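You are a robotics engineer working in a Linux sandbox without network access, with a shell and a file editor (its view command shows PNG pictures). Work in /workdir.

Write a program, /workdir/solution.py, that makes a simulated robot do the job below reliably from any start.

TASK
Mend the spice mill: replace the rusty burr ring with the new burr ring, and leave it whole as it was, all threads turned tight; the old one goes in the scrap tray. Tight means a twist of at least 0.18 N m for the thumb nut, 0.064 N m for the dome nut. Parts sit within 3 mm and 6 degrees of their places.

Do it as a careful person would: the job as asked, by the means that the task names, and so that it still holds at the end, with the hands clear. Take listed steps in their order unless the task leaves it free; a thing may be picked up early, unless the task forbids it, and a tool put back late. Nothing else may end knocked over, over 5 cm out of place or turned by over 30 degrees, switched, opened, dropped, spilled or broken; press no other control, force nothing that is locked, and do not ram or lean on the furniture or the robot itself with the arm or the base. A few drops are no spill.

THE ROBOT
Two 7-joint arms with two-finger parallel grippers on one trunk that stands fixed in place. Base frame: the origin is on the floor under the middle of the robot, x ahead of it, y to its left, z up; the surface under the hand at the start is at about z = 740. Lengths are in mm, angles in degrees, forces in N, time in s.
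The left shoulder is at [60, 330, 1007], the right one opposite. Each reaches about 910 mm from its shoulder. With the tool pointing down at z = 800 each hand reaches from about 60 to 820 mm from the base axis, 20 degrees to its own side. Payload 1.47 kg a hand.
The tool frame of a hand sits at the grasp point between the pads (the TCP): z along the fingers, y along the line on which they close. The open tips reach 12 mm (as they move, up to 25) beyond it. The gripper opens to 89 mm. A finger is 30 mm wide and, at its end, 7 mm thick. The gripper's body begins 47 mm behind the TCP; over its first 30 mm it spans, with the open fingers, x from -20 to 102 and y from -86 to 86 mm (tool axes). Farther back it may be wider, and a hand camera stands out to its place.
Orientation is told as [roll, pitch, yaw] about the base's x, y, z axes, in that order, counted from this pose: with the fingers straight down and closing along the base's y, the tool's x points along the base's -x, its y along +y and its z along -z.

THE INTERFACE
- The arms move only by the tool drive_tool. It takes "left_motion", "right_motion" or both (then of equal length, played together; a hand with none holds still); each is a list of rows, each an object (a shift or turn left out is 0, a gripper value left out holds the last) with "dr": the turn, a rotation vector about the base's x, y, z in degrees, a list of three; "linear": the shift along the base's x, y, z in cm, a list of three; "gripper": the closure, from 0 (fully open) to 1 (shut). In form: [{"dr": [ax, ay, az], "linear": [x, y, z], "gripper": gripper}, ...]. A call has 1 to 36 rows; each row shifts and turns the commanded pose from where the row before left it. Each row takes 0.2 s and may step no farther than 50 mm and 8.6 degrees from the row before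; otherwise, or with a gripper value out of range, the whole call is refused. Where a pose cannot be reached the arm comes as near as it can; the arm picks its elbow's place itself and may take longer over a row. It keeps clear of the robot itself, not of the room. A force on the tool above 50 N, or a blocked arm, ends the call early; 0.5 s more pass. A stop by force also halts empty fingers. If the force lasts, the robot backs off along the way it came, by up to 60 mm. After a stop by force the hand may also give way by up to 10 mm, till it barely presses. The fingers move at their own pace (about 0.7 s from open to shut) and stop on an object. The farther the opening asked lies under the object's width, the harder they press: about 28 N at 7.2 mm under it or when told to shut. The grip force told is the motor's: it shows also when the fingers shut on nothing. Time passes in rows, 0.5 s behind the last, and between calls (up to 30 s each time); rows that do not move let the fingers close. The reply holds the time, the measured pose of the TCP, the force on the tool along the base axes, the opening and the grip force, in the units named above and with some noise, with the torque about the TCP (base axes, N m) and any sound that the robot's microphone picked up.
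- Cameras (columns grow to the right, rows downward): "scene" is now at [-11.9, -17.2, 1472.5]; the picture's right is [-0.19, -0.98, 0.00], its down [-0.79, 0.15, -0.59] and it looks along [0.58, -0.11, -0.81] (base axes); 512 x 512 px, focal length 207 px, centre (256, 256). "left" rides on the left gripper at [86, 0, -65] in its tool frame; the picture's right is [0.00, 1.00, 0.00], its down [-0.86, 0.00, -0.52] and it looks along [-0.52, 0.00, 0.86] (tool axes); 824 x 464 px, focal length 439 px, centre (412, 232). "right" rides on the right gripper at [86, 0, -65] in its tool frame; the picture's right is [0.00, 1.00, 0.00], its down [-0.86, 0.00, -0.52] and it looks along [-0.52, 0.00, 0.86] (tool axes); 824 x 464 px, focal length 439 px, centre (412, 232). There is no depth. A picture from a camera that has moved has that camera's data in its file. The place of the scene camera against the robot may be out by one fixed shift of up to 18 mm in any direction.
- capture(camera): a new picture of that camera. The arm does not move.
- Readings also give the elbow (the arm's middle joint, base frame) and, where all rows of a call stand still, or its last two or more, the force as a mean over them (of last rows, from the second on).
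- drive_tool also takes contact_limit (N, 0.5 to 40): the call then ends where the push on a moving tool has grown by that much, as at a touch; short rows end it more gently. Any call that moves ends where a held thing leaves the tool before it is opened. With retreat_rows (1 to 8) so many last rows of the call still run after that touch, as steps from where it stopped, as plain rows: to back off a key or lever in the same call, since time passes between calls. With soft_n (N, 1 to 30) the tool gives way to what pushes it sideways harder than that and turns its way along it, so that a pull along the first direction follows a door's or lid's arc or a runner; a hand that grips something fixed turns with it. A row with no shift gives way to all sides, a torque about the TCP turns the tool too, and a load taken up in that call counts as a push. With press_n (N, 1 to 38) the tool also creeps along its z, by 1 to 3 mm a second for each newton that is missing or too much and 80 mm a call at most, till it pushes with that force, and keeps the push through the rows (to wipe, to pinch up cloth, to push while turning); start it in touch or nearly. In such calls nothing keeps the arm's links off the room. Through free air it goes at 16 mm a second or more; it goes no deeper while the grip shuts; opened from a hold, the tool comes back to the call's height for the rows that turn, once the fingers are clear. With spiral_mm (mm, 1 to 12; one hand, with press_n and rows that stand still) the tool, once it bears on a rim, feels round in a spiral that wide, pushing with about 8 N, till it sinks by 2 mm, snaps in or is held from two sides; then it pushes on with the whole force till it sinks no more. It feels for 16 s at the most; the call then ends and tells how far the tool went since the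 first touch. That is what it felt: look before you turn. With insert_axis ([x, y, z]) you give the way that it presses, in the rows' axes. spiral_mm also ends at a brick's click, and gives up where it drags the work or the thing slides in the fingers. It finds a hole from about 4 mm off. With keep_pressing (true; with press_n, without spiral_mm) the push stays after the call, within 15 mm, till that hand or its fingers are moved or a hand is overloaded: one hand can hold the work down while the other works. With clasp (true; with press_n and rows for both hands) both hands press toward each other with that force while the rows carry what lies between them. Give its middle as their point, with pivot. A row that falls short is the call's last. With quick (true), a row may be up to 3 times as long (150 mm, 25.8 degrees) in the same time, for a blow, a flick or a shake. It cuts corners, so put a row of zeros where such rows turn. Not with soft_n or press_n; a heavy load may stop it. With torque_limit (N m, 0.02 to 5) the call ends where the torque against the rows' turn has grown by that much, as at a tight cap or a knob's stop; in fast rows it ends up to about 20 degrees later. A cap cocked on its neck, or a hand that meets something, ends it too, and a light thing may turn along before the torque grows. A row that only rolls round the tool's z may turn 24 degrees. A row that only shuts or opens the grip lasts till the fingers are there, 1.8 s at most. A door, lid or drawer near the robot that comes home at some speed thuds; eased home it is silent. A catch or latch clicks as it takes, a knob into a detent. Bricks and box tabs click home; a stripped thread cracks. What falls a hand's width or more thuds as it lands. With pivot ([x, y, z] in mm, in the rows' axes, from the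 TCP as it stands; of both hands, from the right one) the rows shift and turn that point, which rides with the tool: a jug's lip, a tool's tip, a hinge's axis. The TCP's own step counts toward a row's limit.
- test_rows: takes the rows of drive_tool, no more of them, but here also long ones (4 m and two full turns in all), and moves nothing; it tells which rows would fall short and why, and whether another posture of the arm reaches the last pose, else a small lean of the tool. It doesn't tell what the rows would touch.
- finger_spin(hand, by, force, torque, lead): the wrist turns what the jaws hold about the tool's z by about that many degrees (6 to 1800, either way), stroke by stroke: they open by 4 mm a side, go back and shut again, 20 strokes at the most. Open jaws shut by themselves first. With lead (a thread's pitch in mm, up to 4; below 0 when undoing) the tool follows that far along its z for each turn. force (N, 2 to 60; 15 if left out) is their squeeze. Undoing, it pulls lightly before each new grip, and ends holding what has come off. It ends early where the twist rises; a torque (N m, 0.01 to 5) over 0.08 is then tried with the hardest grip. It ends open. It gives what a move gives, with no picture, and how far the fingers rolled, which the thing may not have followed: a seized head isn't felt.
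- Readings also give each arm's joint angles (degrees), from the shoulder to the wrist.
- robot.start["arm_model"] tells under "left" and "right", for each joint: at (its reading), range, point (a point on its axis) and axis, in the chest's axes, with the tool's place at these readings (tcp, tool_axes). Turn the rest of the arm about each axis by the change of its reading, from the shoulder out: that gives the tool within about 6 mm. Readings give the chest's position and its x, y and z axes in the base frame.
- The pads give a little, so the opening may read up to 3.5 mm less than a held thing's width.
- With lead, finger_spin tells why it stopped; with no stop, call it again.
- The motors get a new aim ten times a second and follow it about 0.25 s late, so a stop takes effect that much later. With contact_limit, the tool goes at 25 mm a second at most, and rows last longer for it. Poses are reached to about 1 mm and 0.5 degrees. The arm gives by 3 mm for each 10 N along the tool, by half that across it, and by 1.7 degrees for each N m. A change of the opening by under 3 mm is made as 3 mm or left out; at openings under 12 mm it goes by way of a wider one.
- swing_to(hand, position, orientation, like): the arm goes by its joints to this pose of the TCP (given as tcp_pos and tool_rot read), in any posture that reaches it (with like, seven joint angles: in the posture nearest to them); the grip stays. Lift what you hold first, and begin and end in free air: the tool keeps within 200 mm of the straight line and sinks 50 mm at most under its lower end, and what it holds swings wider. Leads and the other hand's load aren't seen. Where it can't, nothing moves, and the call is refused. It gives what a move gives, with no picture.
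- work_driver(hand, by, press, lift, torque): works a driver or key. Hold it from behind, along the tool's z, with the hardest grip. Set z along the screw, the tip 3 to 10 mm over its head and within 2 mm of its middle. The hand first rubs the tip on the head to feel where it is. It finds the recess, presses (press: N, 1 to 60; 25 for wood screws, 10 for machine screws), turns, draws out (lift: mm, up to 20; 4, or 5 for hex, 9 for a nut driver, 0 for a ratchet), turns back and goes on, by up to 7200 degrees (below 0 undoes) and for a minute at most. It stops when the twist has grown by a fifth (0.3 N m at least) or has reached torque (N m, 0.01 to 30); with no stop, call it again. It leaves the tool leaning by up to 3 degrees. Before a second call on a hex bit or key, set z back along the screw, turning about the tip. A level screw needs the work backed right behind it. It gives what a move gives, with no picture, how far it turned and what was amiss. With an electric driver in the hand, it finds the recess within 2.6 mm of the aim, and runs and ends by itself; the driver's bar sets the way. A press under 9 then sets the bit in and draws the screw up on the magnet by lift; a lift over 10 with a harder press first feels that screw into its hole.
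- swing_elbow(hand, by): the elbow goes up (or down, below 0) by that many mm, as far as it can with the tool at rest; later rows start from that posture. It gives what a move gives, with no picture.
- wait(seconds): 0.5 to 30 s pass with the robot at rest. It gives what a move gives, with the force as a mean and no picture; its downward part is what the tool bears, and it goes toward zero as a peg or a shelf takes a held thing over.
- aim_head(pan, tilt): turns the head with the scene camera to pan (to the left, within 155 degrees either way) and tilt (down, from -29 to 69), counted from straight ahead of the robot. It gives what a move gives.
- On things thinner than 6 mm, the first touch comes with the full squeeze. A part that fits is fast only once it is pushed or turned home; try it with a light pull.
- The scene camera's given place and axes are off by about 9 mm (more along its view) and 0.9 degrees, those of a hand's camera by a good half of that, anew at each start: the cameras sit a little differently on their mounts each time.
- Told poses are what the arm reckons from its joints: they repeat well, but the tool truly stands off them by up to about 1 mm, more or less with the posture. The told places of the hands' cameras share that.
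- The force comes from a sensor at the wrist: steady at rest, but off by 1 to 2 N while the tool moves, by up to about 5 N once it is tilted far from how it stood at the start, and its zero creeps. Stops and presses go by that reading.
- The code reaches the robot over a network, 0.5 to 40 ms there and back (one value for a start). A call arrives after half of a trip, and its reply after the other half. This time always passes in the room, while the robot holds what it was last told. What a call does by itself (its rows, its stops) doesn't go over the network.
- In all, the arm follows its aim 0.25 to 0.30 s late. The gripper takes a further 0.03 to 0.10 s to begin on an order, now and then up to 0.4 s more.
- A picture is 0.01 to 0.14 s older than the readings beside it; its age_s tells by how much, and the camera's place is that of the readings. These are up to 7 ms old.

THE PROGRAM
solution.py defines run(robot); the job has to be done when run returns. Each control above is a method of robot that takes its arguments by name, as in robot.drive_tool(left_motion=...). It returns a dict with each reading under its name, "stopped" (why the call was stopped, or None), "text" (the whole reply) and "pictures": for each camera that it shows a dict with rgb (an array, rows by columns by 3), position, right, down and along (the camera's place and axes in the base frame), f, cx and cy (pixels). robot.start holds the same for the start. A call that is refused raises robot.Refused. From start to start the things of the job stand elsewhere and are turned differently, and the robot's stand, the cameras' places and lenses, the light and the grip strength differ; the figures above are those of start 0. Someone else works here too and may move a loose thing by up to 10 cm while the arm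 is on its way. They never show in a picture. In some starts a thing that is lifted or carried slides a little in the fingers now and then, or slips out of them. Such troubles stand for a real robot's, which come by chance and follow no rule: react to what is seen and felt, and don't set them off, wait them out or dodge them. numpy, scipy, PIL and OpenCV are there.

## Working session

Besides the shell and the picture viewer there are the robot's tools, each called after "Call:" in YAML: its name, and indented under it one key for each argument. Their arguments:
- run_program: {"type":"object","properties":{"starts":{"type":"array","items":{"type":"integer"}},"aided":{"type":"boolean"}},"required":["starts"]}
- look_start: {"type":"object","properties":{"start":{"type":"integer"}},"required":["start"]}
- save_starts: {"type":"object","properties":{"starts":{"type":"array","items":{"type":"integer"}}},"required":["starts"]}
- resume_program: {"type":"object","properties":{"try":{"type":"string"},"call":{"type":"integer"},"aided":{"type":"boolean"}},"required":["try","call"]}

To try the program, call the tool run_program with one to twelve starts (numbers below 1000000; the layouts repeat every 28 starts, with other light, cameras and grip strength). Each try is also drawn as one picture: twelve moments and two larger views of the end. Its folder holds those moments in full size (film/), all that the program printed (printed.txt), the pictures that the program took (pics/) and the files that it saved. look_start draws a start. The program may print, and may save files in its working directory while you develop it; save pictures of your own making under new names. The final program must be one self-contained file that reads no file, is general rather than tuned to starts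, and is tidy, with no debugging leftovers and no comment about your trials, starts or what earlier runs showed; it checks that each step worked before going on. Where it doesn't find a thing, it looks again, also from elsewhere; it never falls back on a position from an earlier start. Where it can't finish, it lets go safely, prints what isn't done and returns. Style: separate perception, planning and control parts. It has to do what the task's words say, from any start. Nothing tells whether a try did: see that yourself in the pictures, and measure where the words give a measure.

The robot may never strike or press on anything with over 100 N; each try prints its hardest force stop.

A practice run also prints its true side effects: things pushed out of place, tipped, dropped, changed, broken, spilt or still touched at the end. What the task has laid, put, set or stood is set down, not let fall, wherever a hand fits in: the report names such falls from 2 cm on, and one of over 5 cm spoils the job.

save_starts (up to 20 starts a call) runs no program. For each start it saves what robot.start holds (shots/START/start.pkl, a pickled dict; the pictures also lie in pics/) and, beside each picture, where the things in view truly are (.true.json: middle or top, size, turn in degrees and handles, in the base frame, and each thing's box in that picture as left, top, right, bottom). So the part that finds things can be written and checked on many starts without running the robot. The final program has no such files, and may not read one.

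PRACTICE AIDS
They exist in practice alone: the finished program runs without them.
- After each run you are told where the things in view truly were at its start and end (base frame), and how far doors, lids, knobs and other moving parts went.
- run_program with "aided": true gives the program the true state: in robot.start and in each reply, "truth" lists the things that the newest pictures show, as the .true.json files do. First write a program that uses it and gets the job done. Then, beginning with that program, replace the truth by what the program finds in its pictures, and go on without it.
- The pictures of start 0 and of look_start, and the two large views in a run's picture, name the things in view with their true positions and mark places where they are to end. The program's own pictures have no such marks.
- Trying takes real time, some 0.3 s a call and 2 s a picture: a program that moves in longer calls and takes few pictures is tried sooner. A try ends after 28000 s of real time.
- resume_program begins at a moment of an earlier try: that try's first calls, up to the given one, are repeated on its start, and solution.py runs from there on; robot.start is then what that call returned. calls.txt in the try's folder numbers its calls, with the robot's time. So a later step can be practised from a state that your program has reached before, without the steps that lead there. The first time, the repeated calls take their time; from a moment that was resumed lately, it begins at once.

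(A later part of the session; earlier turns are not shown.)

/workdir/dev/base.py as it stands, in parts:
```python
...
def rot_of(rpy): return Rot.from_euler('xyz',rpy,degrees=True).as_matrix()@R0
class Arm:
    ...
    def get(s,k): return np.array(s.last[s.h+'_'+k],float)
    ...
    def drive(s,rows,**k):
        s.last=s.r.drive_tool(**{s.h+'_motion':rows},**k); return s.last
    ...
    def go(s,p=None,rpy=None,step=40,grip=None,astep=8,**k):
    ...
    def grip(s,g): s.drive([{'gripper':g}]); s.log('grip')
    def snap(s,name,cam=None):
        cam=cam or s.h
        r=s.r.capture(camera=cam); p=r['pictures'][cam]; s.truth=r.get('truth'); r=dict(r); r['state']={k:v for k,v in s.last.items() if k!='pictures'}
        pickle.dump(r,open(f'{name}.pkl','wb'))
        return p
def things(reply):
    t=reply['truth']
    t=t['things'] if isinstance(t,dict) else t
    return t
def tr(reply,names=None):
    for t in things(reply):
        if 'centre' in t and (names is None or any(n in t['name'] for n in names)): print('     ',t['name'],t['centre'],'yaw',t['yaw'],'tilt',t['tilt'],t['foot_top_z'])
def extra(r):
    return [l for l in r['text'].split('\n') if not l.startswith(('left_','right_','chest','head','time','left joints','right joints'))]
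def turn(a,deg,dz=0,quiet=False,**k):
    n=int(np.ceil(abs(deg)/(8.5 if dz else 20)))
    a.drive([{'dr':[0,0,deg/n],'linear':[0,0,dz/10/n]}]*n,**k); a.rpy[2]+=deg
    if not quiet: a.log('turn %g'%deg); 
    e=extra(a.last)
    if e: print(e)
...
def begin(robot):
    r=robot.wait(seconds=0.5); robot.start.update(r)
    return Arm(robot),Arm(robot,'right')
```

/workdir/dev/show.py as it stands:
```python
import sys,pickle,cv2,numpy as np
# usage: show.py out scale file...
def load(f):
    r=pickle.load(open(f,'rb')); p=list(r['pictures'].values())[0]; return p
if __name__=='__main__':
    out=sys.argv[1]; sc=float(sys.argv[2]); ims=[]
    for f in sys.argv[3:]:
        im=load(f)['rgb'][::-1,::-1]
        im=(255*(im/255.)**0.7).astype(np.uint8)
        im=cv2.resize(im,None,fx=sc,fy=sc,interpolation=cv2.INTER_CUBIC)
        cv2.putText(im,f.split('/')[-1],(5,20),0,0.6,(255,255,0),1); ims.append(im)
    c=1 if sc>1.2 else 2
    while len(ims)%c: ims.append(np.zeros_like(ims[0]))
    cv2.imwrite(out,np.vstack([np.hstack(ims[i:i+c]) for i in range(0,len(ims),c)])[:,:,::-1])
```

View /workdir/dev/v.png

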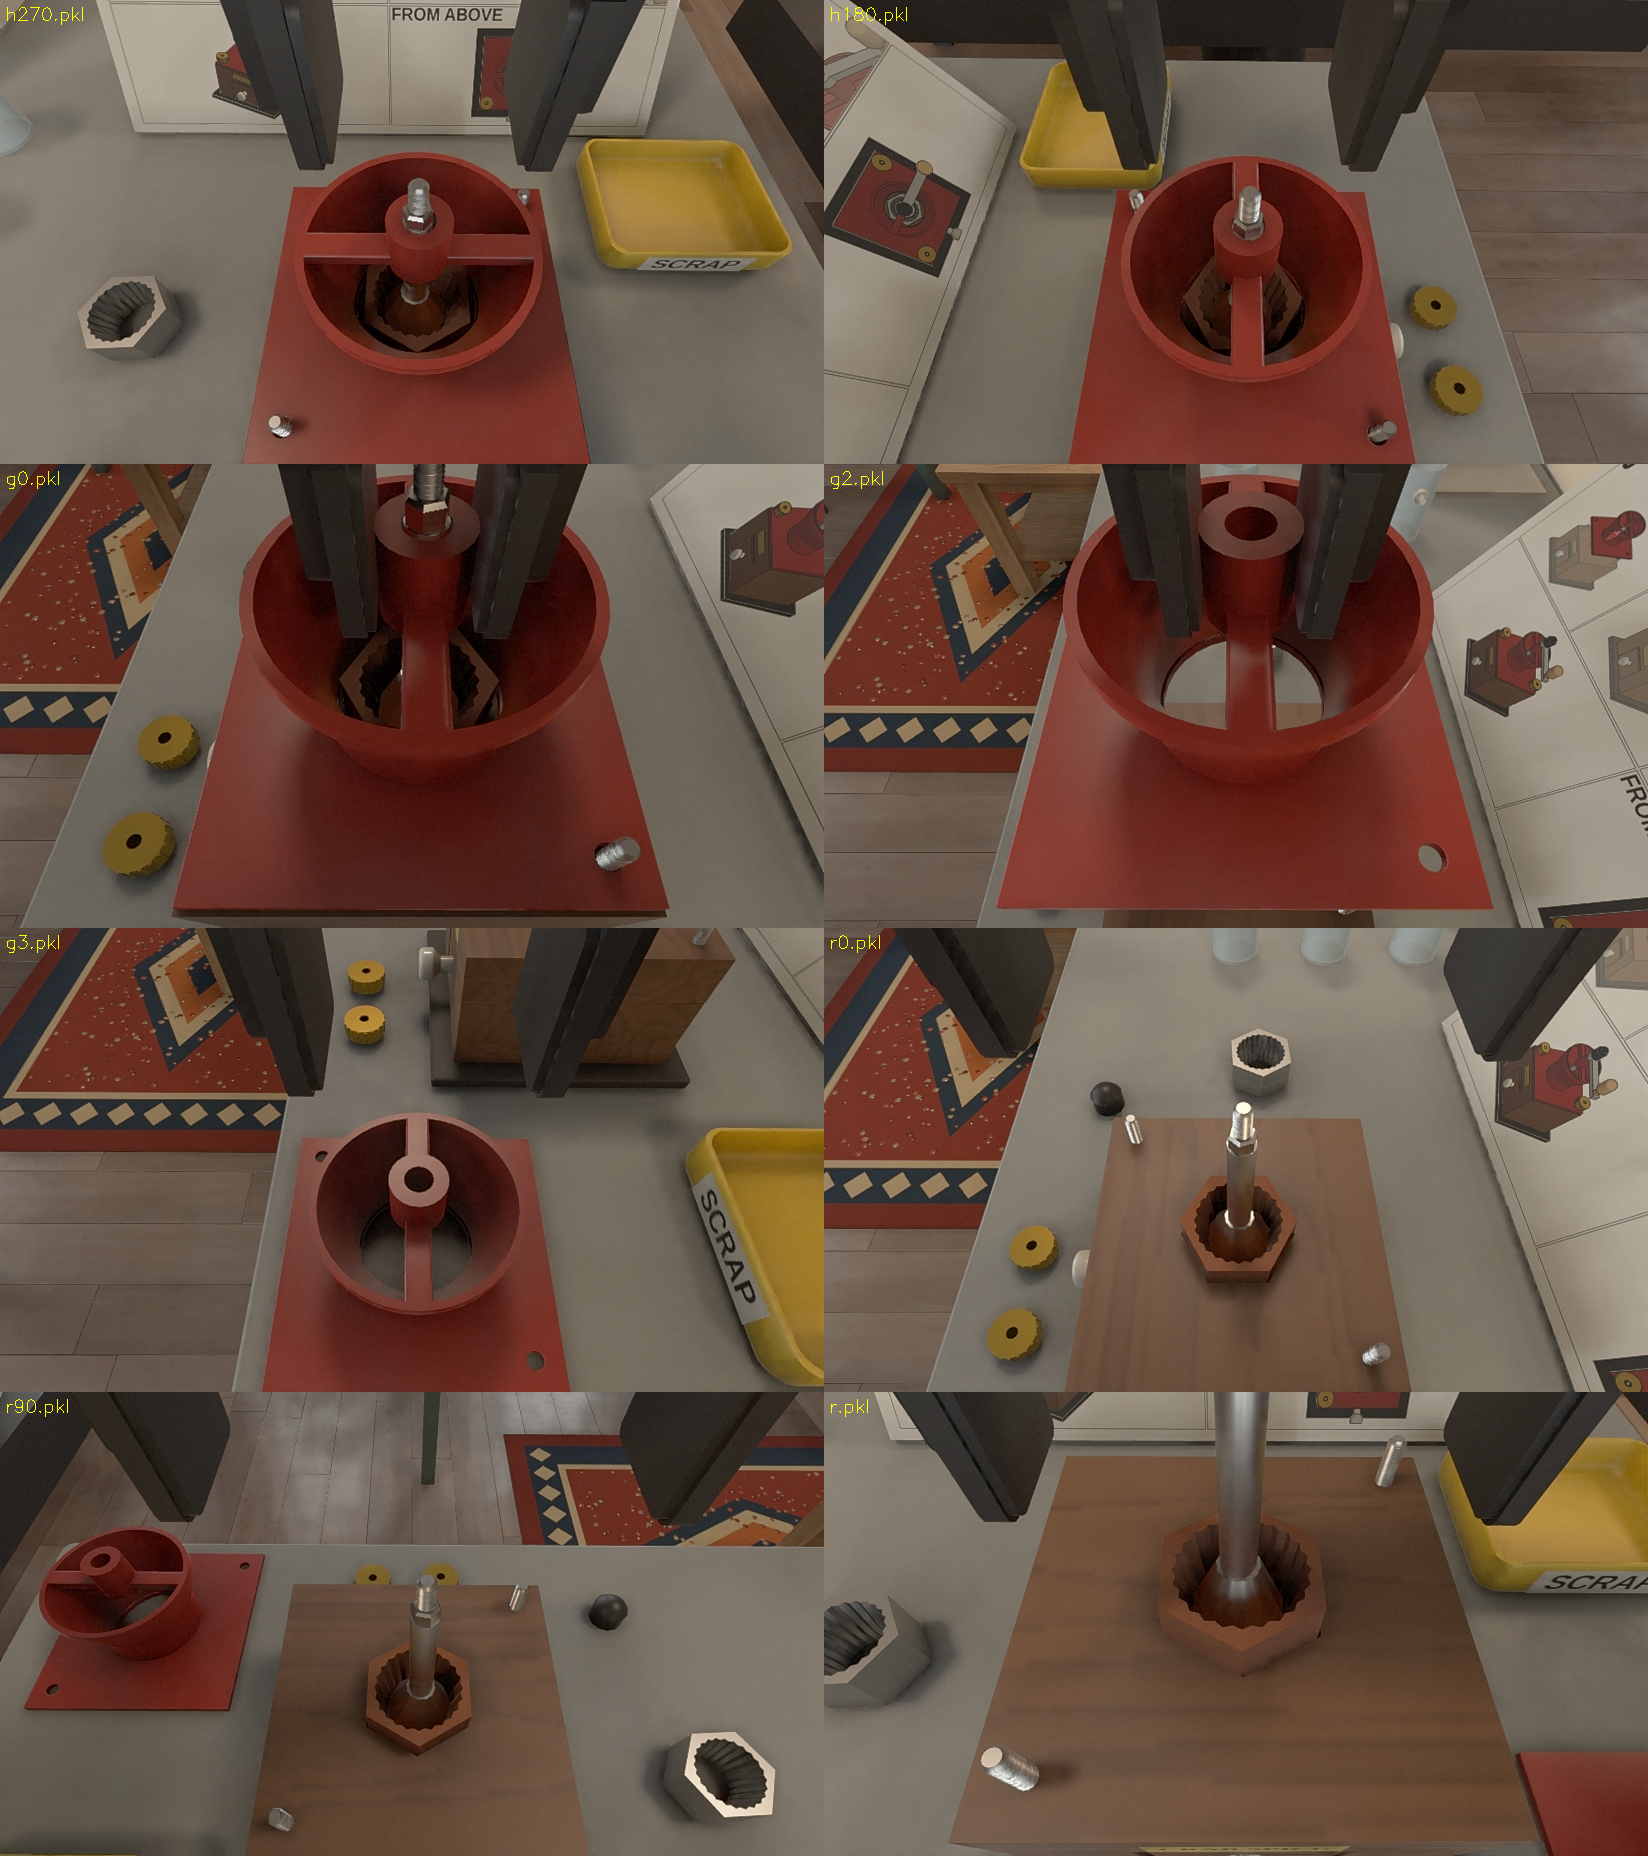

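```bash
cd /workdir; cat > dev/e9.py <<'E'
def fine(a,p,rpy=None):
    a.go(p,rpy); a.go(p,rpy)
def run(robot):
    a,b=begin(robot)
    m=np.array([555.5,-30,0.])
    b.go([250,-300,1100],[0,-70,0]); a.last=b.last
    a.go(m+[0,0,1000],[0,0,270],grip=0.33)
    rp=[0,35,150]; off=rot_of(rp)@[-5,0,15]
    a.go(m+[0,0,980]-off,rp); a.snap('a0'); print(a.last['text'])
    fine(a,m+[0,0,860]-off); a.snap('a1')
    a.go(m+[0,0,836]-off,contact_limit=4,step=3); a.grip(0.65); a.snap('a2')
    a.go(m+[0,0,866]-off,contact_limit=20,step=3); a.snap('a3'); tr({'truth':a.truth},['spindle','rusty'])
    a.go(m+[0,0,960]-off,contact_limit=10,step=5); a.snap('a4'); tr({'truth':a.truth},['spindle','rusty'])
    t=np.array([369,-139,0.])
    a.go(t+[0,0,960]-off); a.go(t+[0,0,790]-off); a.go(t+[0,0,760]-off,contact_limit=3,step=2); a.snap('a5'); a.grip(0.35);  a.go(t+[0,0,1000]-off)
    for y in (90,180,270):
        a.go(m+[0,0,950],[0,0,y],grip=0); a.snap('s%d'%y)
    n=np.array([728,-49,0.]); rp=[0,35,123]; off=rot_of(rp)@[-5,0,15]
    a.go(m+[0,0,1000]); a.go(n+[0,0,990]-off,rp,grip=0.33); fine(a,n+[0,0,800]-off); a.snap('b0')
    a.go(n+[0,0,766]-off,contact_limit=4,step=3); a.grip(0.65); a.snap('b1')
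    a.go(n+[0,0,970]-off); rp=[0,35,150]; off=rot_of(rp)@[-5,0,15]
    fine(a,m+[0,0,970]-off,rp); a.snap('b2'); tr({'truth':a.truth},['spindle','new'])
    a.go(m+[0,0,880]-off,contact_limit=4,step=5); a.go(m+[0,0,853]-off,contact_limit=4,step=3);a.snap('b3'); tr({'truth':a.truth},['spindle','new'])
    a.go(m+[0,0,833]-off,contact_limit=6,step=1);a.snap('b4'); tr({'truth':a.truth},['spindle','new'])
    a.grip(0.35); a.go(m+[0,0,1000]-off,step=20); a.snap('b5'); tr({'truth':a.truth})
E
cat dev/base.py dev/e9.py > solution.py
```

```text
(no output)
```

Call:
resume_program:
  try: "runs/011_start0"
  call: 285
  aided: true

```text
start 0: the program ran to its end; ended at 566 s after 47 calls; force stops 1, the hardest at 63 N; side effects: spice crank is still touched; picture: runs/012_start0/film.png
truly, at the start (base frame, mm): spice drawer middle [555.0, -5.0, 771.0], turned -180.0 degrees; burr spindle middle [555.0, -30.0, 861.0], turned -180.0 degrees; new burr ring middle [728.0, -49.0, 753.0], turned -87.0 degrees; hopper middle [555.0, -30.0, 858.0], turned -180.0 degrees; crank handle middle [513.0, -30.0, 912.0], turned -180.0 degrees; thumb nut middle [607.0, 22.0, 833.0], turned -180.0 degrees; thumb nut middle [503.0, -82.0, 833.0], turned -180.0 degrees; dome nut middle [555.0, -30.0, 911.0], turned -180.0 degrees; rusty burr ring middle [555.0, -30.0, 823.0], turned -180.0 degrees; scrap tray top [369.0, -139.0, 744.0], turned 180.0 degrees; mill leaflet middle [575.0, -308.0, 873.0], turned -180.0 degrees; scrap tray middle [369.0, -139.0, 753.0], turned 180.0 degrees; spice mill box middle [555.0, -30.0, 790.0], turned -180.0 degrees
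truly, at the end (base frame, mm): spice drawer middle [555.0, -5.0, 771.0], turned -179.0 degrees; burr spindle middle [557.0, -30.0, 861.0], turned -161.0 degrees; new burr ring middle [555.0, -30.0, 849.0], turned -60.0 degrees; hopper middle [399.0, -106.0, 802.0], turned 61.0 degrees; crank handle middle [301.0, -292.0, 1067.0], turned -168.0 degrees; thumb nut middle [525.0, 94.0, 747.0], turned -54.0 degrees; thumb nut middle [575.0, 95.0, 747.0], turned 130.0 degrees; dome nut middle [696.0, 69.0, 750.0], turned 84.0 degrees; rusty burr ring middle [556.0, -30.0, 823.0], turned 180.0 degrees; scrap tray top [367.0, -138.0, 744.0], turned 179.0 degrees; spice mill box middle [555.0, -30.0, 790.0], turned -180.0 degrees; mill leaflet middle [575.0, -308.0, 873.0], turned -180.0 degrees; scrap tray middle [367.0, -138.0, 753.0], turned 179.0 degrees; treat beaker middle [895.0, -30.0, 782.0], turned -180.0 degrees; treat beaker middle [895.0, -120.0, 782.0], turned -180.0 degrees
t 554.7 p [552.1 -27.4 985.6] r [  0.2  34.8 150.4] F [ 0.6  0.  -1.6] T [ 0.04  0.08 -0.01] gap 44.0 27.6 j7 13.5 None
      burr spindle [557.0, -30.0, 861.0] yaw -161.0 tilt 0 [810.0, 912.0]
      new burr ring [556.0, -30.0, 956.0] yaw -60.0 tilt 0 [943.0, 969.0]
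go t 559.1 p [551.8 -27.7 893.8] r [  0.1  34.8 150.4] F [ 0.6 -0.3 -1.1] T [0.09 0.11 0.02] gap 44.0 27.6 j7 15.7 None
go t 561.2 p [552.5 -27.9 878.3] r [  0.2  34.9 150.4] F [ 0.5 -0.3 -0.3] T [0.05 0.06 0.02] gap 44.0 27.7 j7 16.0 stopped in row 8 (left hand): the force on the tool changed by as much as was asked; the commanded pose now lies on the row's line, as far along as the tool got
      burr spindle [557.0, -30.0, 861.0] yaw -161.0 tilt 0 [810.0, 912.0]
      new burr ring [556.0, -30.0, 849.0] yaw -60.0 tilt 0 [836.0, 862.0]
go t 562.9 p [552.1 -27.8 878.3] r [  0.2  34.9 150.4] F [0.5 0.  0.6] T [ 0.02  0.   -0.01] gap 44.0 27.7 j7 16.1 stopped in row 6 (left hand): the force on the tool changed by as much as was asked; the commanded pose now lies on the row's line, as far along as the tool got
      burr spindle [557.0, -30.0, 861.0] yaw -161.0 tilt 0 [810.0, 912.0]
      new burr ring [555.0, -30.0, 849.0] yaw -60.0 tilt 0 [836.0, 862.0]
grip t 563.9 p [552.  -27.8 878.2] r [  0.2  34.9 150.4] F [ 0.2  0.2 -0.1] T [0.   0.01 0.  ] gap 57.3 0.1 j7 16.1 None
go t 565.8 p [ 551.   -26.6 1015.4] r [  0.2  34.9 150.5] F [ 0.6 -0.1 -0.1] T [0.04 0.06 0.  ] gap 57.3 0.1 j7 13.3 None
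      spice drawer [555.0, -5.0, 771.0] yaw -179.0 tilt 0 [750.0, 793.0]
      burr spindle [557.0, -30.0, 861.0] yaw -161.0 tilt 0 [810.0, 912.0]
      new burr ring [555.0, -30.0, 849.0] yaw -60.0 tilt 0 [836.0, 862.0]
      hopper [399.0, -106.0, 802.0] yaw 61.0 tilt 0 [766.0, 838.0]
      crank handle [301.0, -292.0, 1067.0] yaw -168.0 tilt 26 [1026.0, 1108.0]
      thumb nut [525.0, 94.0, 747.0] yaw -54.0 tilt 0 [740.0, 754.0]
      thumb nut [575.0, 95.0, 747.0] yaw 130.0 tilt 0 [740.0, 754.0]
      dome nut [696.0, 69.0, 750.0] yaw 84.0 tilt 0 [740.0, 760.0]
      rusty burr ring [556.0, -30.0, 823.0] yaw 180.0 tilt 0 [810.0, 836.0]
      spice mill box [555.0, -30.0, 790.0] yaw -180.0 tilt 0 [740.0, 840.0]
      mill leaflet [575.0, -308.0, 873.0] yaw -180.0 tilt 0 [740.0, 1005.0]
      scrap tray [367.0, -138.0, 753.0] yaw 179.0 tilt 0 [740.0, 766.0]
      treat beaker [895.0, -30.0, 782.0] yaw -180.0 tilt 0 [740.0, 824.0]
      treat beaker [895.0, -120.0, 782.0] yaw -180.0 tilt 0 [740.0, 824.0]
```

```bash
cd /workdir; d=$(ls -d runs/*|tail -1); cat $d/printed.txt | cut -c1-170 | head -75; python3 dev/show.py dev/v.png 1 $d/{a1,a2,a4,a5,s180,b1,b3,b5}.pkl; tail -1 $d/calls.txt
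```

```text
go t 509.0 p [ 250.3 -300.5 1098.7] r [  0.4 -69.8  -0.5] F [ 0.7  0.  -0.5] T [ 0.    0.12 -0.01] gap 23.7 17.8 j7 -110.0 None
go t 510.5 p [557.3 -29.8 999.5] r [ -0.2   0.  -89.8] F [ 0.6 -0.2 -3.1] T [ 0.02  0.07 -0.01] gap 85.1 28.0 j7 121.8 None
go t 514.2 p [551.1 -28.6 993.7] r [  0.1  35.  150. ] F [ 0.7 -0.1 -2.8] T [ 0.06  0.11 -0.01] gap 85.1 28.2 j7 14.8 None
time: 514.2
left_tcp_pos: [551.1, -28.6, 993.7]
left_tool_rot: [0.1, 35.0, 150.0]
left_contact_force: [0.7, -0.1, -2.8]
left_torque: [0.06, 0.11, -0.01]
left_finger_gap: 85.1
left_grip_force: 28.2
left_joint angles: [39.2, 6.0, -2.9, 120.1, -10.1, 19.3, 14.8]
left_elbow: [126.0, 280.1, 1292.9]
right_tcp_pos: [250.5, -300.2, 1099.4]
right_tool_rot: [0.4, -69.9, -0.5]
right_contact_force: [0.4, -0.1, -0.8]
right_torque: [0.01, 0.06, 0.01]
right_finger_gap: 23.7
right_grip_force: 17.2
right_joint angles: [113.4, -112.1, 22.9, 174.7, -58.0, 121.3, -109.8]
right_elbow: [157.1, -603.9, 942.1]
left joints allow a turn about the tool's z of: [190.0, -160.0]
chest position: [-0.1, 0.1, 1007.1]
chest axes: [[1.0, 0.0, -0.0001], [0.0, 1.0, 0.0], [0.0001, 0.0, 1.0]]
head pan, tilt: [-10.8, 53.7]
stops so far: 1, the hardest at 63 N
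go t 515.4 p [554.  -31.6 891.8] r [  0.2  36.5 150. ] F [-1.1 -0.6 17.1] T [0.15 0.09 0.01] gap 83.5 27.5 j7 23.5 None
go t 516.1 p [553.8 -30.2 885.2] r [  0.2  37.2 149.9] F [-1.3 -0.2 28.5] T [0.23 0.09 0.  ] gap 83.5 26.2 j7 24.5 None
go t 517.2 p [553.6 -30.3 885.5] r [  0.2  37.3 149.9] F [-0.5  0.4  1.7] T [ 0.09  0.15 -0.01] gap 83.5 26.8 j7 24.4 stopped in row 3 (left hand): the force on the tool 
grip t 518.0 p [553.5 -30.2 886. ] r [  0.2  37.2 149.9] F [-0.1 -0.2  1.9] T [ 0.06  0.09 -0.01] gap 83.2 27.1 j7 24.4 None
go t 519.0 p [553.1 -29.  886.1] r [  0.3  37.7 149.9] F [ 0.8 -0.6  6. ] T [0.06 0.07 0.  ] gap 83.2 26.7 j7 24.6 None
      burr spindle [556.0, -29.0, 861.0] yaw -161.0 tilt 2 [810.0, 913.0]
      rusty burr ring [556.0, -30.0, 823.0] yaw 180.0 tilt 0 [810.0, 836.0]
go t 523.1 p [550.4 -26.1 968.3] r [  0.3  37.2 149.9] F [ 0.3  0.  -2.9] T [0.03 0.06 0.01] gap 82.9 27.1 j7 17.3 None
      burr spindle [556.0, -30.0, 861.0] yaw -161.0 tilt 0 [810.0, 912.0]
      rusty burr ring [556.0, -30.0, 823.0] yaw 180.0 tilt 0 [810.0, 836.0]
go t 524.9 p [ 364.8 -136.   974.8] r [  0.3  37.2 150. ] F [ 0.3  0.2 -3.1] T [ 0.01  0.06 -0.01] gap 82.9 27.6 j7 65.0 None
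go t 526.5 p [ 368.4 -140.3  815.4] r [  2.1  36.9 151.1] F [ 1.1 -1.3  9.4] T [-0.04  0.87  0.02] gap 83.5 26.8 j7 110.0 None
go t 527.2 p [ 367.2 -139.2  814.2] r [  1.2  37.2 150.7] F [ 0.7 -0.3 -1.3] T [0.   0.18 0.01] gap 84.0 27.4 j7 110.6 stopped in row 1 (left hand): the force on the tool
grip t 527.9 p [ 366.2 -137.7  814.5] r [  0.6  37.3 150.2] F [ 0.2  0.1 -2.1] T [ 0.02  0.12 -0.01] gap 84.0 26.2 j7 110.2 None
go t 529.8 p [ 364.3 -136.8 1014.5] r [  0.3  37.2 150. ] F [ 0.7  0.  -2.7] T [ 0.04  0.11 -0.01] gap 84.0 27.1 j7 58.0 None
go t 532.4 p [555.6 -29.  949.5] r [ 0.  0. 90.] F [ 0.2 -0.2 -0.4] T [0.04 0.05 0.01] gap 88.8 0.0 j7 -55.0 None
go t 535.4 p [555.9 -30.3 949.3] r [   0.1    0.  -180. ] F [0.5 0.  0.2] T [ 0.01  0.07 -0.01] gap 88.8 0.1 j7 30.5 None
go t 538.3 p [556.2 -30.3 951.1] r [ -0.2  -0.1 -89.9] F [ 0.1 -0.5 -0.1] T [0.07 0.03 0.  ] gap 88.8 0.1 j7 115.4 None
go t 539.3 p [554.9 -29.7 999.4] r [ -0.2  -0.1 -90.1] F [ 0.2 -0.1 -0.5] T [0.03 0.03 0.  ] gap 88.8 0.1 j7 116.3 None
go t 543.8 p [ 726.6  -45.6 1005.8] r [  0.   35.  122.9] F [ 0.4 -0.1  0.1] T [0.05 0.05 0.02] gap 60.0 0.1 j7 -42.6 None
go t 545.5 p [725.9 -45.  815.1] r [  0.1  34.9 123. ] F [0.4 0.4 0.1] T [-0.02  0.06 -0.03] gap 60.0 0.0 j7 -54.6 None
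go t 546.2 p [724.7 -44.9 814.9] r [  0.1  34.9 123. ] F [0.6 0.4 0. ] T [-0.03  0.07 -0.03] gap 60.0 0.1 j7 -54.6 None
go t 549.2 p [726.1 -44.8 782.1] r [  0.1  34.9 123. ] F [0.7 0.3 0.5] T [ 0.02  0.11 -0.04] gap 60.0 0.0 j7 -56.2 None
grip t 550.3 p [726.1 -44.9 782.3] r [  0.1  34.9 123. ] F [0.7 0.1 0.4] T [-0.03  0.09 -0.01] gap 44.0 27.5 j7 -56.2 None
go t 552.2 p [725.3 -46.  984.5] r [  0.1  34.9 123. ] F [ 0.6  0.  -1.3] T [ 0.03  0.08 -0.01] gap 44.0 27.3 j7 -43.6 None
go t 553.9 p [551.6 -27.4 985.1] r [  0.   35.3 149.9] F [ 0.7  0.  -1.6] T [ 0.04  0.1  -0.02] gap 44.0 28.3 j7 13.1 None
go t 554.7 p [552.1 -27.4 985.6] r [  0.2  34.8 150.4] F [ 0.6  0.  -1.6] T [ 0.04  0.08 -0.01] gap 44.0 27.6 j7 13.5 None
      burr spindle [557.0, -30.0, 861.0] yaw -161.0 tilt 0 [810.0, 912.0]
      new burr ring [556.0, -30.0, 956.0] yaw -60.0 tilt 0 [943.0, 969.0]
go t 559.1 p [551.8 -27.7 893.8] r [  0.1  34.8 150.4] F [ 0.6 -0.3 -1.1] T [0.09 0.11 0.02] gap 44.0 27.6 j7 15.7 None
go t 561.2 p [552.5 -27.9 878.3] r [  0.2  34.9 150.4] F [ 0.5 -0.3 -0.3] T [0.05 0.06 0.02] gap 44.0 27.7 j7 16.0 stopped in row 8 (left hand): the force on the tool cha
      burr spindle [557.0, -30.0, 861.0] yaw -161.0 tilt 0 [810.0, 912.0]
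      new burr ring [556.0, -30.0, 849.0] yaw -60.0 tilt 0 [836.0, 862.0]
go t 562.9 p [552.1 -27.8 878.3] r [  0.2  34.9 150.4] F [0.5 0.  0.6] T [ 0.02  0.   -0.01] gap 44.0 27.7 j7 16.1 stopped in row 6 (left hand): the force on the tool cha
      burr spindle [557.0, -30.0, 861.0] yaw -161.0 tilt 0 [810.0, 912.0]
      new burr ring [555.0, -30.0, 849.0] yaw -60.0 tilt 0 [836.0, 862.0]
grip t 563.9 p [552.  -27.8 878.2] r [  0.2  34.9 150.4] F [ 0.2  0.2 -0.1] T [0.   0.01 0.  ] gap 57.3 0.1 j7 16.1 None
go t 565.8 p [ 551.   -26.6 1015.4] r [  0.2  34.9 150.5] F [ 0.6 -0.1 -0.1] T [0.04 0.06 0.  ] gap 57.3 0.1 j7 13.3 None
      spice drawer [555.0, -5.0, 771.0] yaw -179.0 tilt 0 [750.0, 793.0]
      burr spindle [557.0, -30.0, 861.0] yaw -161.0 tilt 0 [810.0, 912.0]
      new burr ring [555.0, -30.0, 849.0] yaw -60.0 tilt 0 [836.0, 862.0]
      hopper [399.0, -106.0, 802.0] yaw 61.0 tilt 0 [766.0, 838.0]
      crank handle [301.0, -292.0, 1067.0] yaw -168.0 tilt 26 [1026.0, 1108.0]
      thumb nut [525.0, 94.0, 747.0] yaw -54.0 tilt 0 [740.0, 754.0]
      thumb nut [575.0, 95.0, 747.0] yaw 130.0 tilt 0 [740.0, 754.0]
      dome nut [696.0, 69.0, 750.0] yaw 84.0 tilt 0 [740.0, 760.0]
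      rusty burr ring [556.0, -30.0, 823.0] yaw 180.0 tilt 0 [810.0, 836.0]
      spice mill box [555.0, -30.0, 790.0] yaw -180.0 tilt 0 [740.0, 840.0]
      mill leaflet [575.0, -308.0, 873.0] yaw -180.0 tilt 0 [740.0, 1005.0]
      scrap tray [367.0, -138.0, 753.0] yaw 179.0 tilt 0 [740.0, 766.0]
332 565.8 s capture
```

View /workdir/dev/v.png

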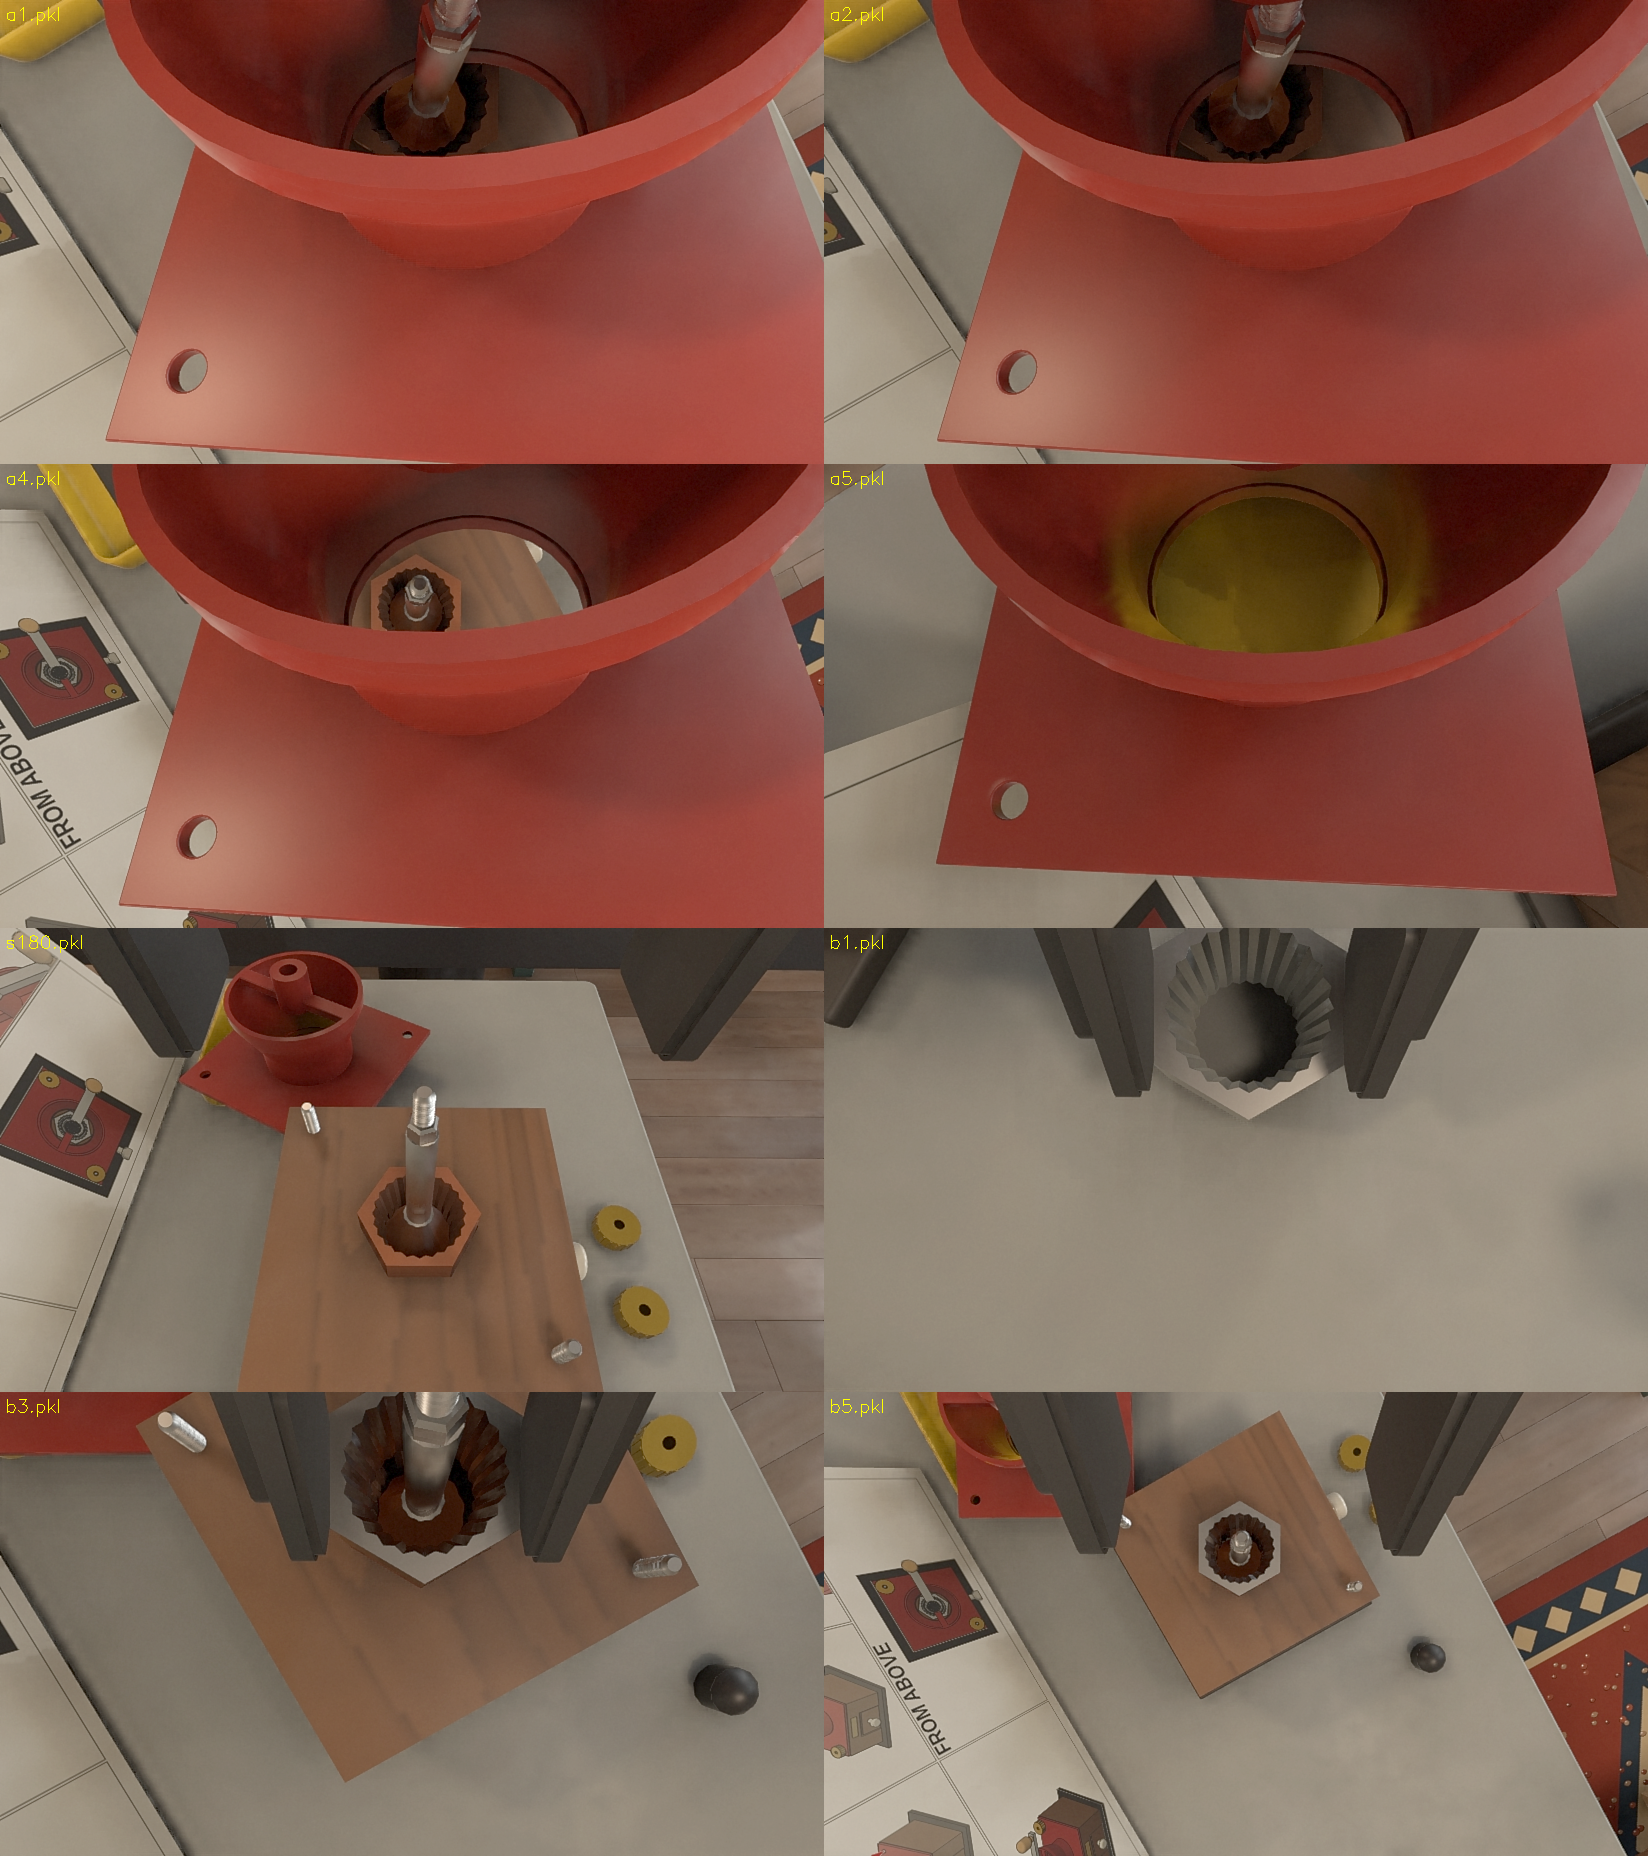

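```bash
cd /workdir; diff <(sed -n 1,285p runs/011_start0/calls.txt) <(sed -n 1,285p runs/012_start0/calls.txt) | head -20; sed -n 238,290p runs/012_start0/calls.txt | tr '\n' ';'; ls runs/012_start0/film runs/012_start0/pics | head -40
```

```text
267,275c267,275
< 267 484.0 s drive_tool
< 268 484.0 s capture
< 269 485.9 s drive_tool
< 270 487.5 s drive_tool
< 271 490.8 s drive_tool
< 272 491.7 s drive_tool
< 273 492.9 s drive_tool
< 274 492.9 s capture
< 275 494.0 s drive_tool
---
> 267 482.3 s drive_tool
> 268 482.3 s capture
> 269 484.3 s drive_tool
> 270 486.0 s drive_tool
> 271 490.7 s drive_tool
> 272 491.9 s drive_tool
> 273 493.0 s drive_tool
> 274 493.0 s capture
> 275 494.2 s drive_tool
238 439.6 s drive_tool;239 440.5 s drive_tool;240 440.5 s capture;241 442.2 s drive_tool;242 443.2 s wait;243 446.2 s drive_tool;244 448.1 s drive_tool;245 449.8 s drive_tool;246 451.8 s drive_tool;247 453.5 s drive_tool;248 455.3 s drive_tool;249 458.7 s drive_tool;250 459.7 s drive_tool;251 460.4 s drive_tool;252 460.4 s capture;253 462.2 s drive_tool;254 465.1 s drive_tool;255 465.1 s capture;256 468.1 s drive_tool;257 468.1 s capture;258 471.2 s drive_tool;259 471.2 s capture;260 474.2 s drive_tool;261 474.2 s capture;262 477.1 s drive_tool;263 478.3 s drive_tool;264 478.3 s capture;265 480.0 s drive_tool;266 480.0 s capture;267 482.3 s drive_tool;268 482.3 s capture;269 484.3 s drive_tool;270 486.0 s drive_tool;271 490.7 s drive_tool;272 491.9 s drive_tool;273 493.0 s drive_tool;274 493.0 s capture;275 494.2 s drive_tool;276 495.9 s drive_tool;277 495.9 s capture;278 498.9 s drive_tool;279 498.9 s capture;280 501.9 s drive_tool;281 501.9 s capture;282 504.8 s drive_tool;283 504.8 s capture;284 506.2 s drive_tool;285 506.2 s capture;286 507.2 s wait;287 509.0 s drive_tool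;288 510.5 s drive_tool;289 514.2 s drive_tool;290 514.2 s capture;runs/012_start0/film:
00_440s.png
01_440s.png
02_465s.png
03_465s.png
04_491s.png
05_491s.png
06_517s.png
07_517s.png
08_545s.png
09_545s.png
10_566s.png
11_566s.png

runs/012_start0/pics:
336_left.json
336_left.png
341_left.json
341_left.png
344_left.json
344_left.png
348_left.json
348_left.png
350_left.json
350_left.png
352_left.json
352_left.png
356_left.json
356_left.png
360_left.json
360_left.png
362_left.json
362_left.png
364_left.json
364_left.png
370_left.json
370_left.png
373_left.json
373_left.png
377_left.json
```

View /workdir/runs/012_start0/film.png

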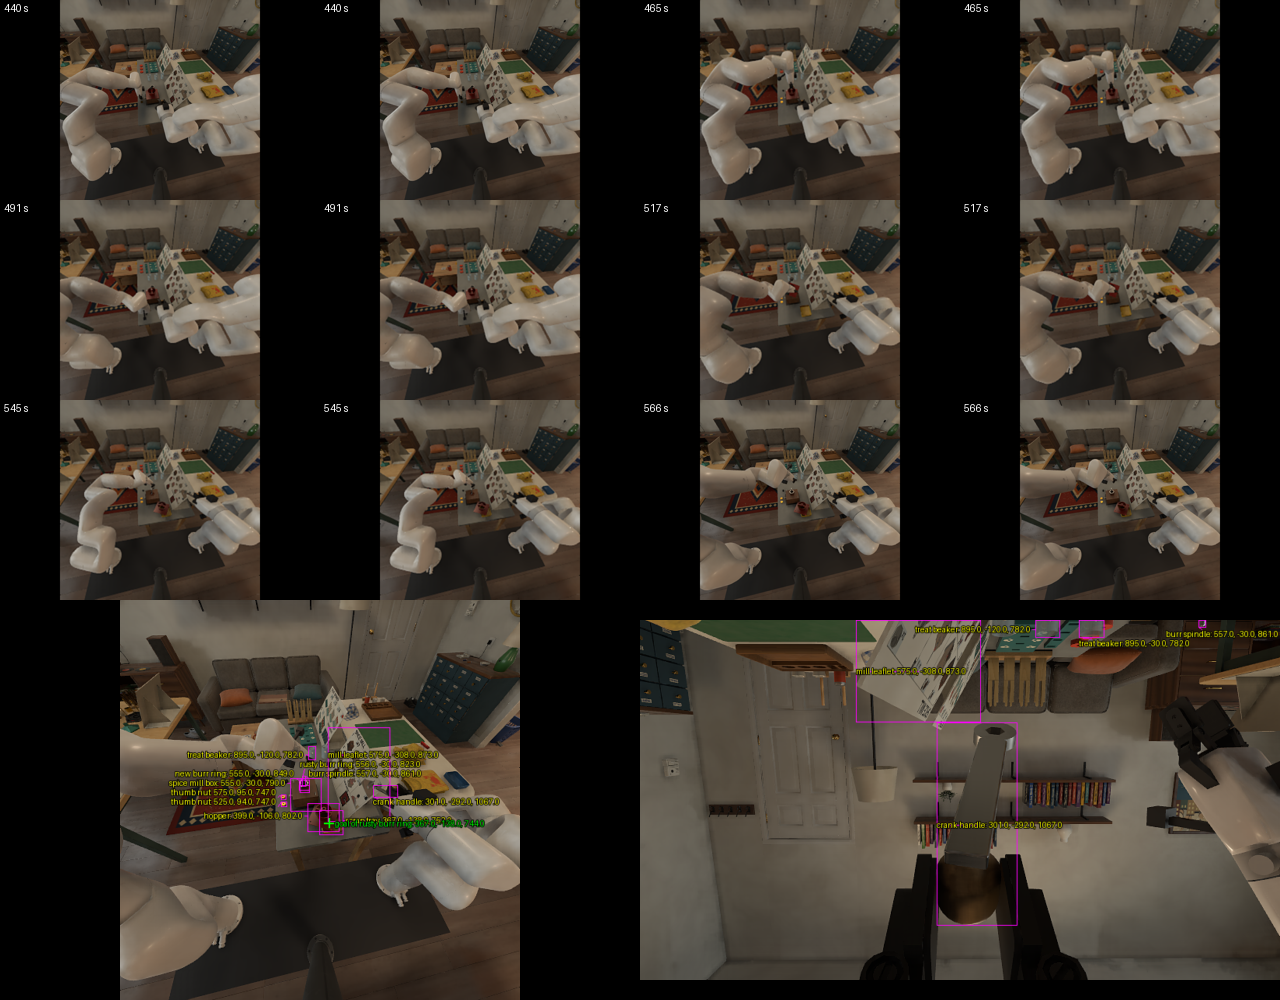

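```bash
cd /workdir; cat > dev/e10.py <<'E'
def curve(a,robot,step,n,stop,name):
    for i in range(n):
        a.drive([{'dr':[0,0,step]},{},{}]); e=extra(a.last)
        t=[t for t in things(a.last) if t['name'] in name]
        print('yaw %.1f Tz %.2f'%(a.get('tool_rot')[2],a.get('torque')[2]),a.get('contact_force'),[x['yaw'] for x in t],e)
        if abs(a.get('torque')[2])>stop: break
def run(robot):
    a,b=begin(robot)
    m=np.array([555,-30,0.])
    b.go(m+[-250,-150,1050]); a.last=b.last
    p=m+[-52,-52,0]
    a.go(p+[0,0,1000],[0,0,80],grip=0.6); a.go(p+[0,0,875]); a.go(p+[0,0,856],step=5); a.snap('a'); a.grip(1.0)
    curve(a,robot,1.5,8,1,['thumb nut'])
    curve(a,robot,-2,36,0.9,['thumb nut'])
    curve(a,robot,2,10,0.9,['thumb nut'])
    a.grip(0.6); a.go(p+[0,0,1050]); a.go(m+[50,150,1050],[0,0,180])
    b.last=a.last
    rp=[0,-35,0]; off=rot_of(rp)@[0,0,8]; k=m+[-82,0,920]-off
    b.go(k+[0,0,100],rp,grip=0.5); b.go(k,step=10); b.grip(0.85); b.snap('r'); print(b.last['text'])
    a.last=b.last
    a.go(m+[0,0,1000],[0,0,240],grip=0.6); a.go(m+[0,0,929],step=10); a.snap('b'); a.grip(1.0); a.snap('sc','scene')
    curve(a,robot,1.5,14,1,['dome nut','burr spindle','crank handle'])
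    curve(a,robot,-2,50,0.7,['dome nut','burr spindle','crank handle'])
    curve(a,robot,2,15,0.7,['dome nut','burr spindle','crank handle'])
    a.grip(0.6)
    turn(a,-120); print(a.last['text']); turn(a,240); print(a.last['text'])
E
cat dev/base.py dev/e10.py > solution.py
```

```text
(no output)
```

Call:
run_program:
  starts: [0]
  aided: true

```text
start 0: the program ran to its end; ended at 188 s after 155 calls; force stops 0; side effects: spice crank is still touched; picture: runs/013_start0/film.png
truly, at the start (base frame, mm): spice drawer middle [555.0, -5.0, 771.0], turned -180.0 degrees; burr spindle middle [555.0, -30.0, 861.0], turned -180.0 degrees; new burr ring middle [728.0, -49.0, 753.0], turned -87.0 degrees; hopper middle [555.0, -30.0, 858.0], turned -180.0 degrees; crank handle middle [513.0, -30.0, 912.0], turned -180.0 degrees; thumb nut middle [607.0, 22.0, 833.0], turned -180.0 degrees; thumb nut middle [503.0, -82.0, 833.0], turned -180.0 degrees; dome nut middle [555.0, -30.0, 911.0], turned -180.0 degrees; rusty burr ring middle [555.0, -30.0, 823.0], turned -180.0 degrees; scrap tray top [369.0, -139.0, 744.0], turned 180.0 degrees; mill leaflet middle [575.0, -308.0, 873.0], turned -180.0 degrees; scrap tray middle [369.0, -139.0, 753.0], turned 180.0 degrees; spice mill box middle [555.0, -30.0, 790.0], turned -180.0 degrees
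truly, at the end (base frame, mm): spice drawer middle [555.0, -5.0, 771.0], turned 180.0 degrees; burr spindle middle [555.0, -30.0, 861.0], turned 133.0 degrees; new burr ring middle [728.0, -49.0, 753.0], turned -87.0 degrees; hopper middle [555.0, -30.0, 858.0], turned 180.0 degrees; crank handle middle [512.0, -34.0, 911.0], turned -175.0 degrees; thumb nut middle [607.0, 22.0, 833.0], turned -180.0 degrees; thumb nut middle [503.0, -82.0, 833.0], turned 155.0 degrees; dome nut middle [554.0, -31.0, 911.0], turned 159.0 degrees; rusty burr ring middle [556.0, -29.0, 823.0], turned 180.0 degrees; scrap tray top [369.0, -139.0, 744.0], turned 180.0 degrees; spice mill box middle [555.0, -30.0, 790.0], turned 180.0 degrees; scrap tray middle [369.0, -139.0, 753.0], turned 180.0 degrees; mill leaflet middle [575.0, -308.0, 873.0], turned -180.0 degrees; treat beaker middle [895.0, -120.0, 782.0], turned -180.0 degrees; treat beaker middle [895.0, -210.0, 782.0], turned -180.0 degrees
1 [ 1.  -0.1  0. ] [133.0, -174.0, 143.0] []
yaw 176.7 Tz -0.21 [ 0.9 -0.3 -0.3] [133.0, -174.0, 145.0] []
yaw 178.8 Tz -0.20 [ 0.6 -0.4 -0.3] [133.0, -174.0, 147.0] []
yaw -179.2 Tz -0.19 [ 0.8 -0.4 -0.4] [133.0, -174.0, 149.0] []
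yaw -177.3 Tz -0.21 [ 1.  -0.3 -0.2] [133.0, -174.0, 151.0] []
yaw -175.3 Tz -0.18 [ 0.6  0.1 -0.3] [133.0, -174.0, 153.0] []
yaw -173.2 Tz -0.17 [ 0.8 -0.2 -0.3] [133.0, -174.0, 155.0] []
yaw -171.4 Tz -0.15 [ 0.8  0.3 -0.3] [133.0, -175.0, 157.0] []
yaw -169.2 Tz -0.17 [ 0.7  0.2 -0.3] [133.0, -174.0, 159.0] []
grip t 182.8 p [554.5 -30.4 928.4] r [   0.1   -0.1 -168.7] F [ 0.  -0.2  0. ] T [0.02 0.   0.  ] gap 35.2 0.0 j7 44.7 None
turn -120 t 184.6 p [554.3 -30.5 928.8] r [ 0.  -0.1 71.1] F [ 0.3 -0.5 -0.2] T [ 0.07  0.06 -0.01] gap 35.5 0.1 j7 -69.6 None
time: 184.6
left_tcp_pos: [554.3, -30.5, 928.8]
left_tool_rot: [0.0, -0.1, 71.1]
left_contact_force: [0.3, -0.5, -0.2]
left_torque: [0.07, 0.06, -0.01]
left_finger_gap: 35.5
left_grip_force: 0.1
left_joint angles: [28.6, 29.9, 9.9, 83.1, -5.4, 67.6, -69.6]
left_elbow: [223.1, 230.8, 1235.0]
right_tcp_pos: [467.5, -30.2, 928.7]
right_tool_rot: [-0.1, -35.2, -0.1]
right_contact_force: [-3.5, -1.7, 5.3]
right_torque: [-0.12, -0.09, -0.06]
right_finger_gap: 46.7
right_grip_force: 18.9
right_joint angles: [90.1, -3.8, -48.3, 135.1, -55.0, 31.3, -94.5]
right_elbow: [98.9, -314.0, 1302.1]
left joints allow a turn about the tool's z of: [110.0, -260.0]
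chest position: [-0.3, 0.1, 1007.1]
chest axes: [[1.0, 0.0, 0.0002], [0.0, 1.0, 0.0], [-0.0002, 0.0, 1.0]]
head pan, tilt: [-10.8, 53.7]
turn 240 t 187.7 p [554.5 -30.1 928.4] r [  0.1  -0.1 -48.8] F [ 0.3 -0.4 -0.3] T [0.05 0.03 0.  ] gap 35.2 0.0 j7 157.7 None
time: 187.7
left_tcp_pos: [554.5, -30.1, 928.4]
left_tool_rot: [0.1, -0.1, -48.8]
left_contact_force: [0.3, -0.4, -0.3]
left_torque: [0.05, 0.03, 0.0]
left_finger_gap: 35.2
left_grip_force: 0.0
left_joint angles: [57.8, 32.4, -29.2, 83.0, 16.3, 68.7, 157.7]
left_elbow: [186.0, 178.0, 1230.0]
right_tcp_pos: [467.5, -30.0, 928.7]
right_tool_rot: [-0.1, -35.1, 0.0]
right_contact_force: [-2.8, -1.5, 5.0]
right_torque: [-0.1, 0.0, -0.05]
right_finger_gap: 46.7
right_grip_force: 19.0
right_joint angles: [90.1, -3.8, -48.3, 135.1, -54.8, 31.2, -94.7]
right_elbow: [98.9, -314.0, 1302.1]
left joints allow a turn about the tool's z of: [350.0, -20.0]
chest position: [-0.2, 0.1, 1007.1]
chest axes: [[1.0, 0.0, 0.0002], [0.0, 1.0, 0.0], [-0.0002, 0.0, 1.0]]
head pan, tilt: [-10.8, 53.7]
```

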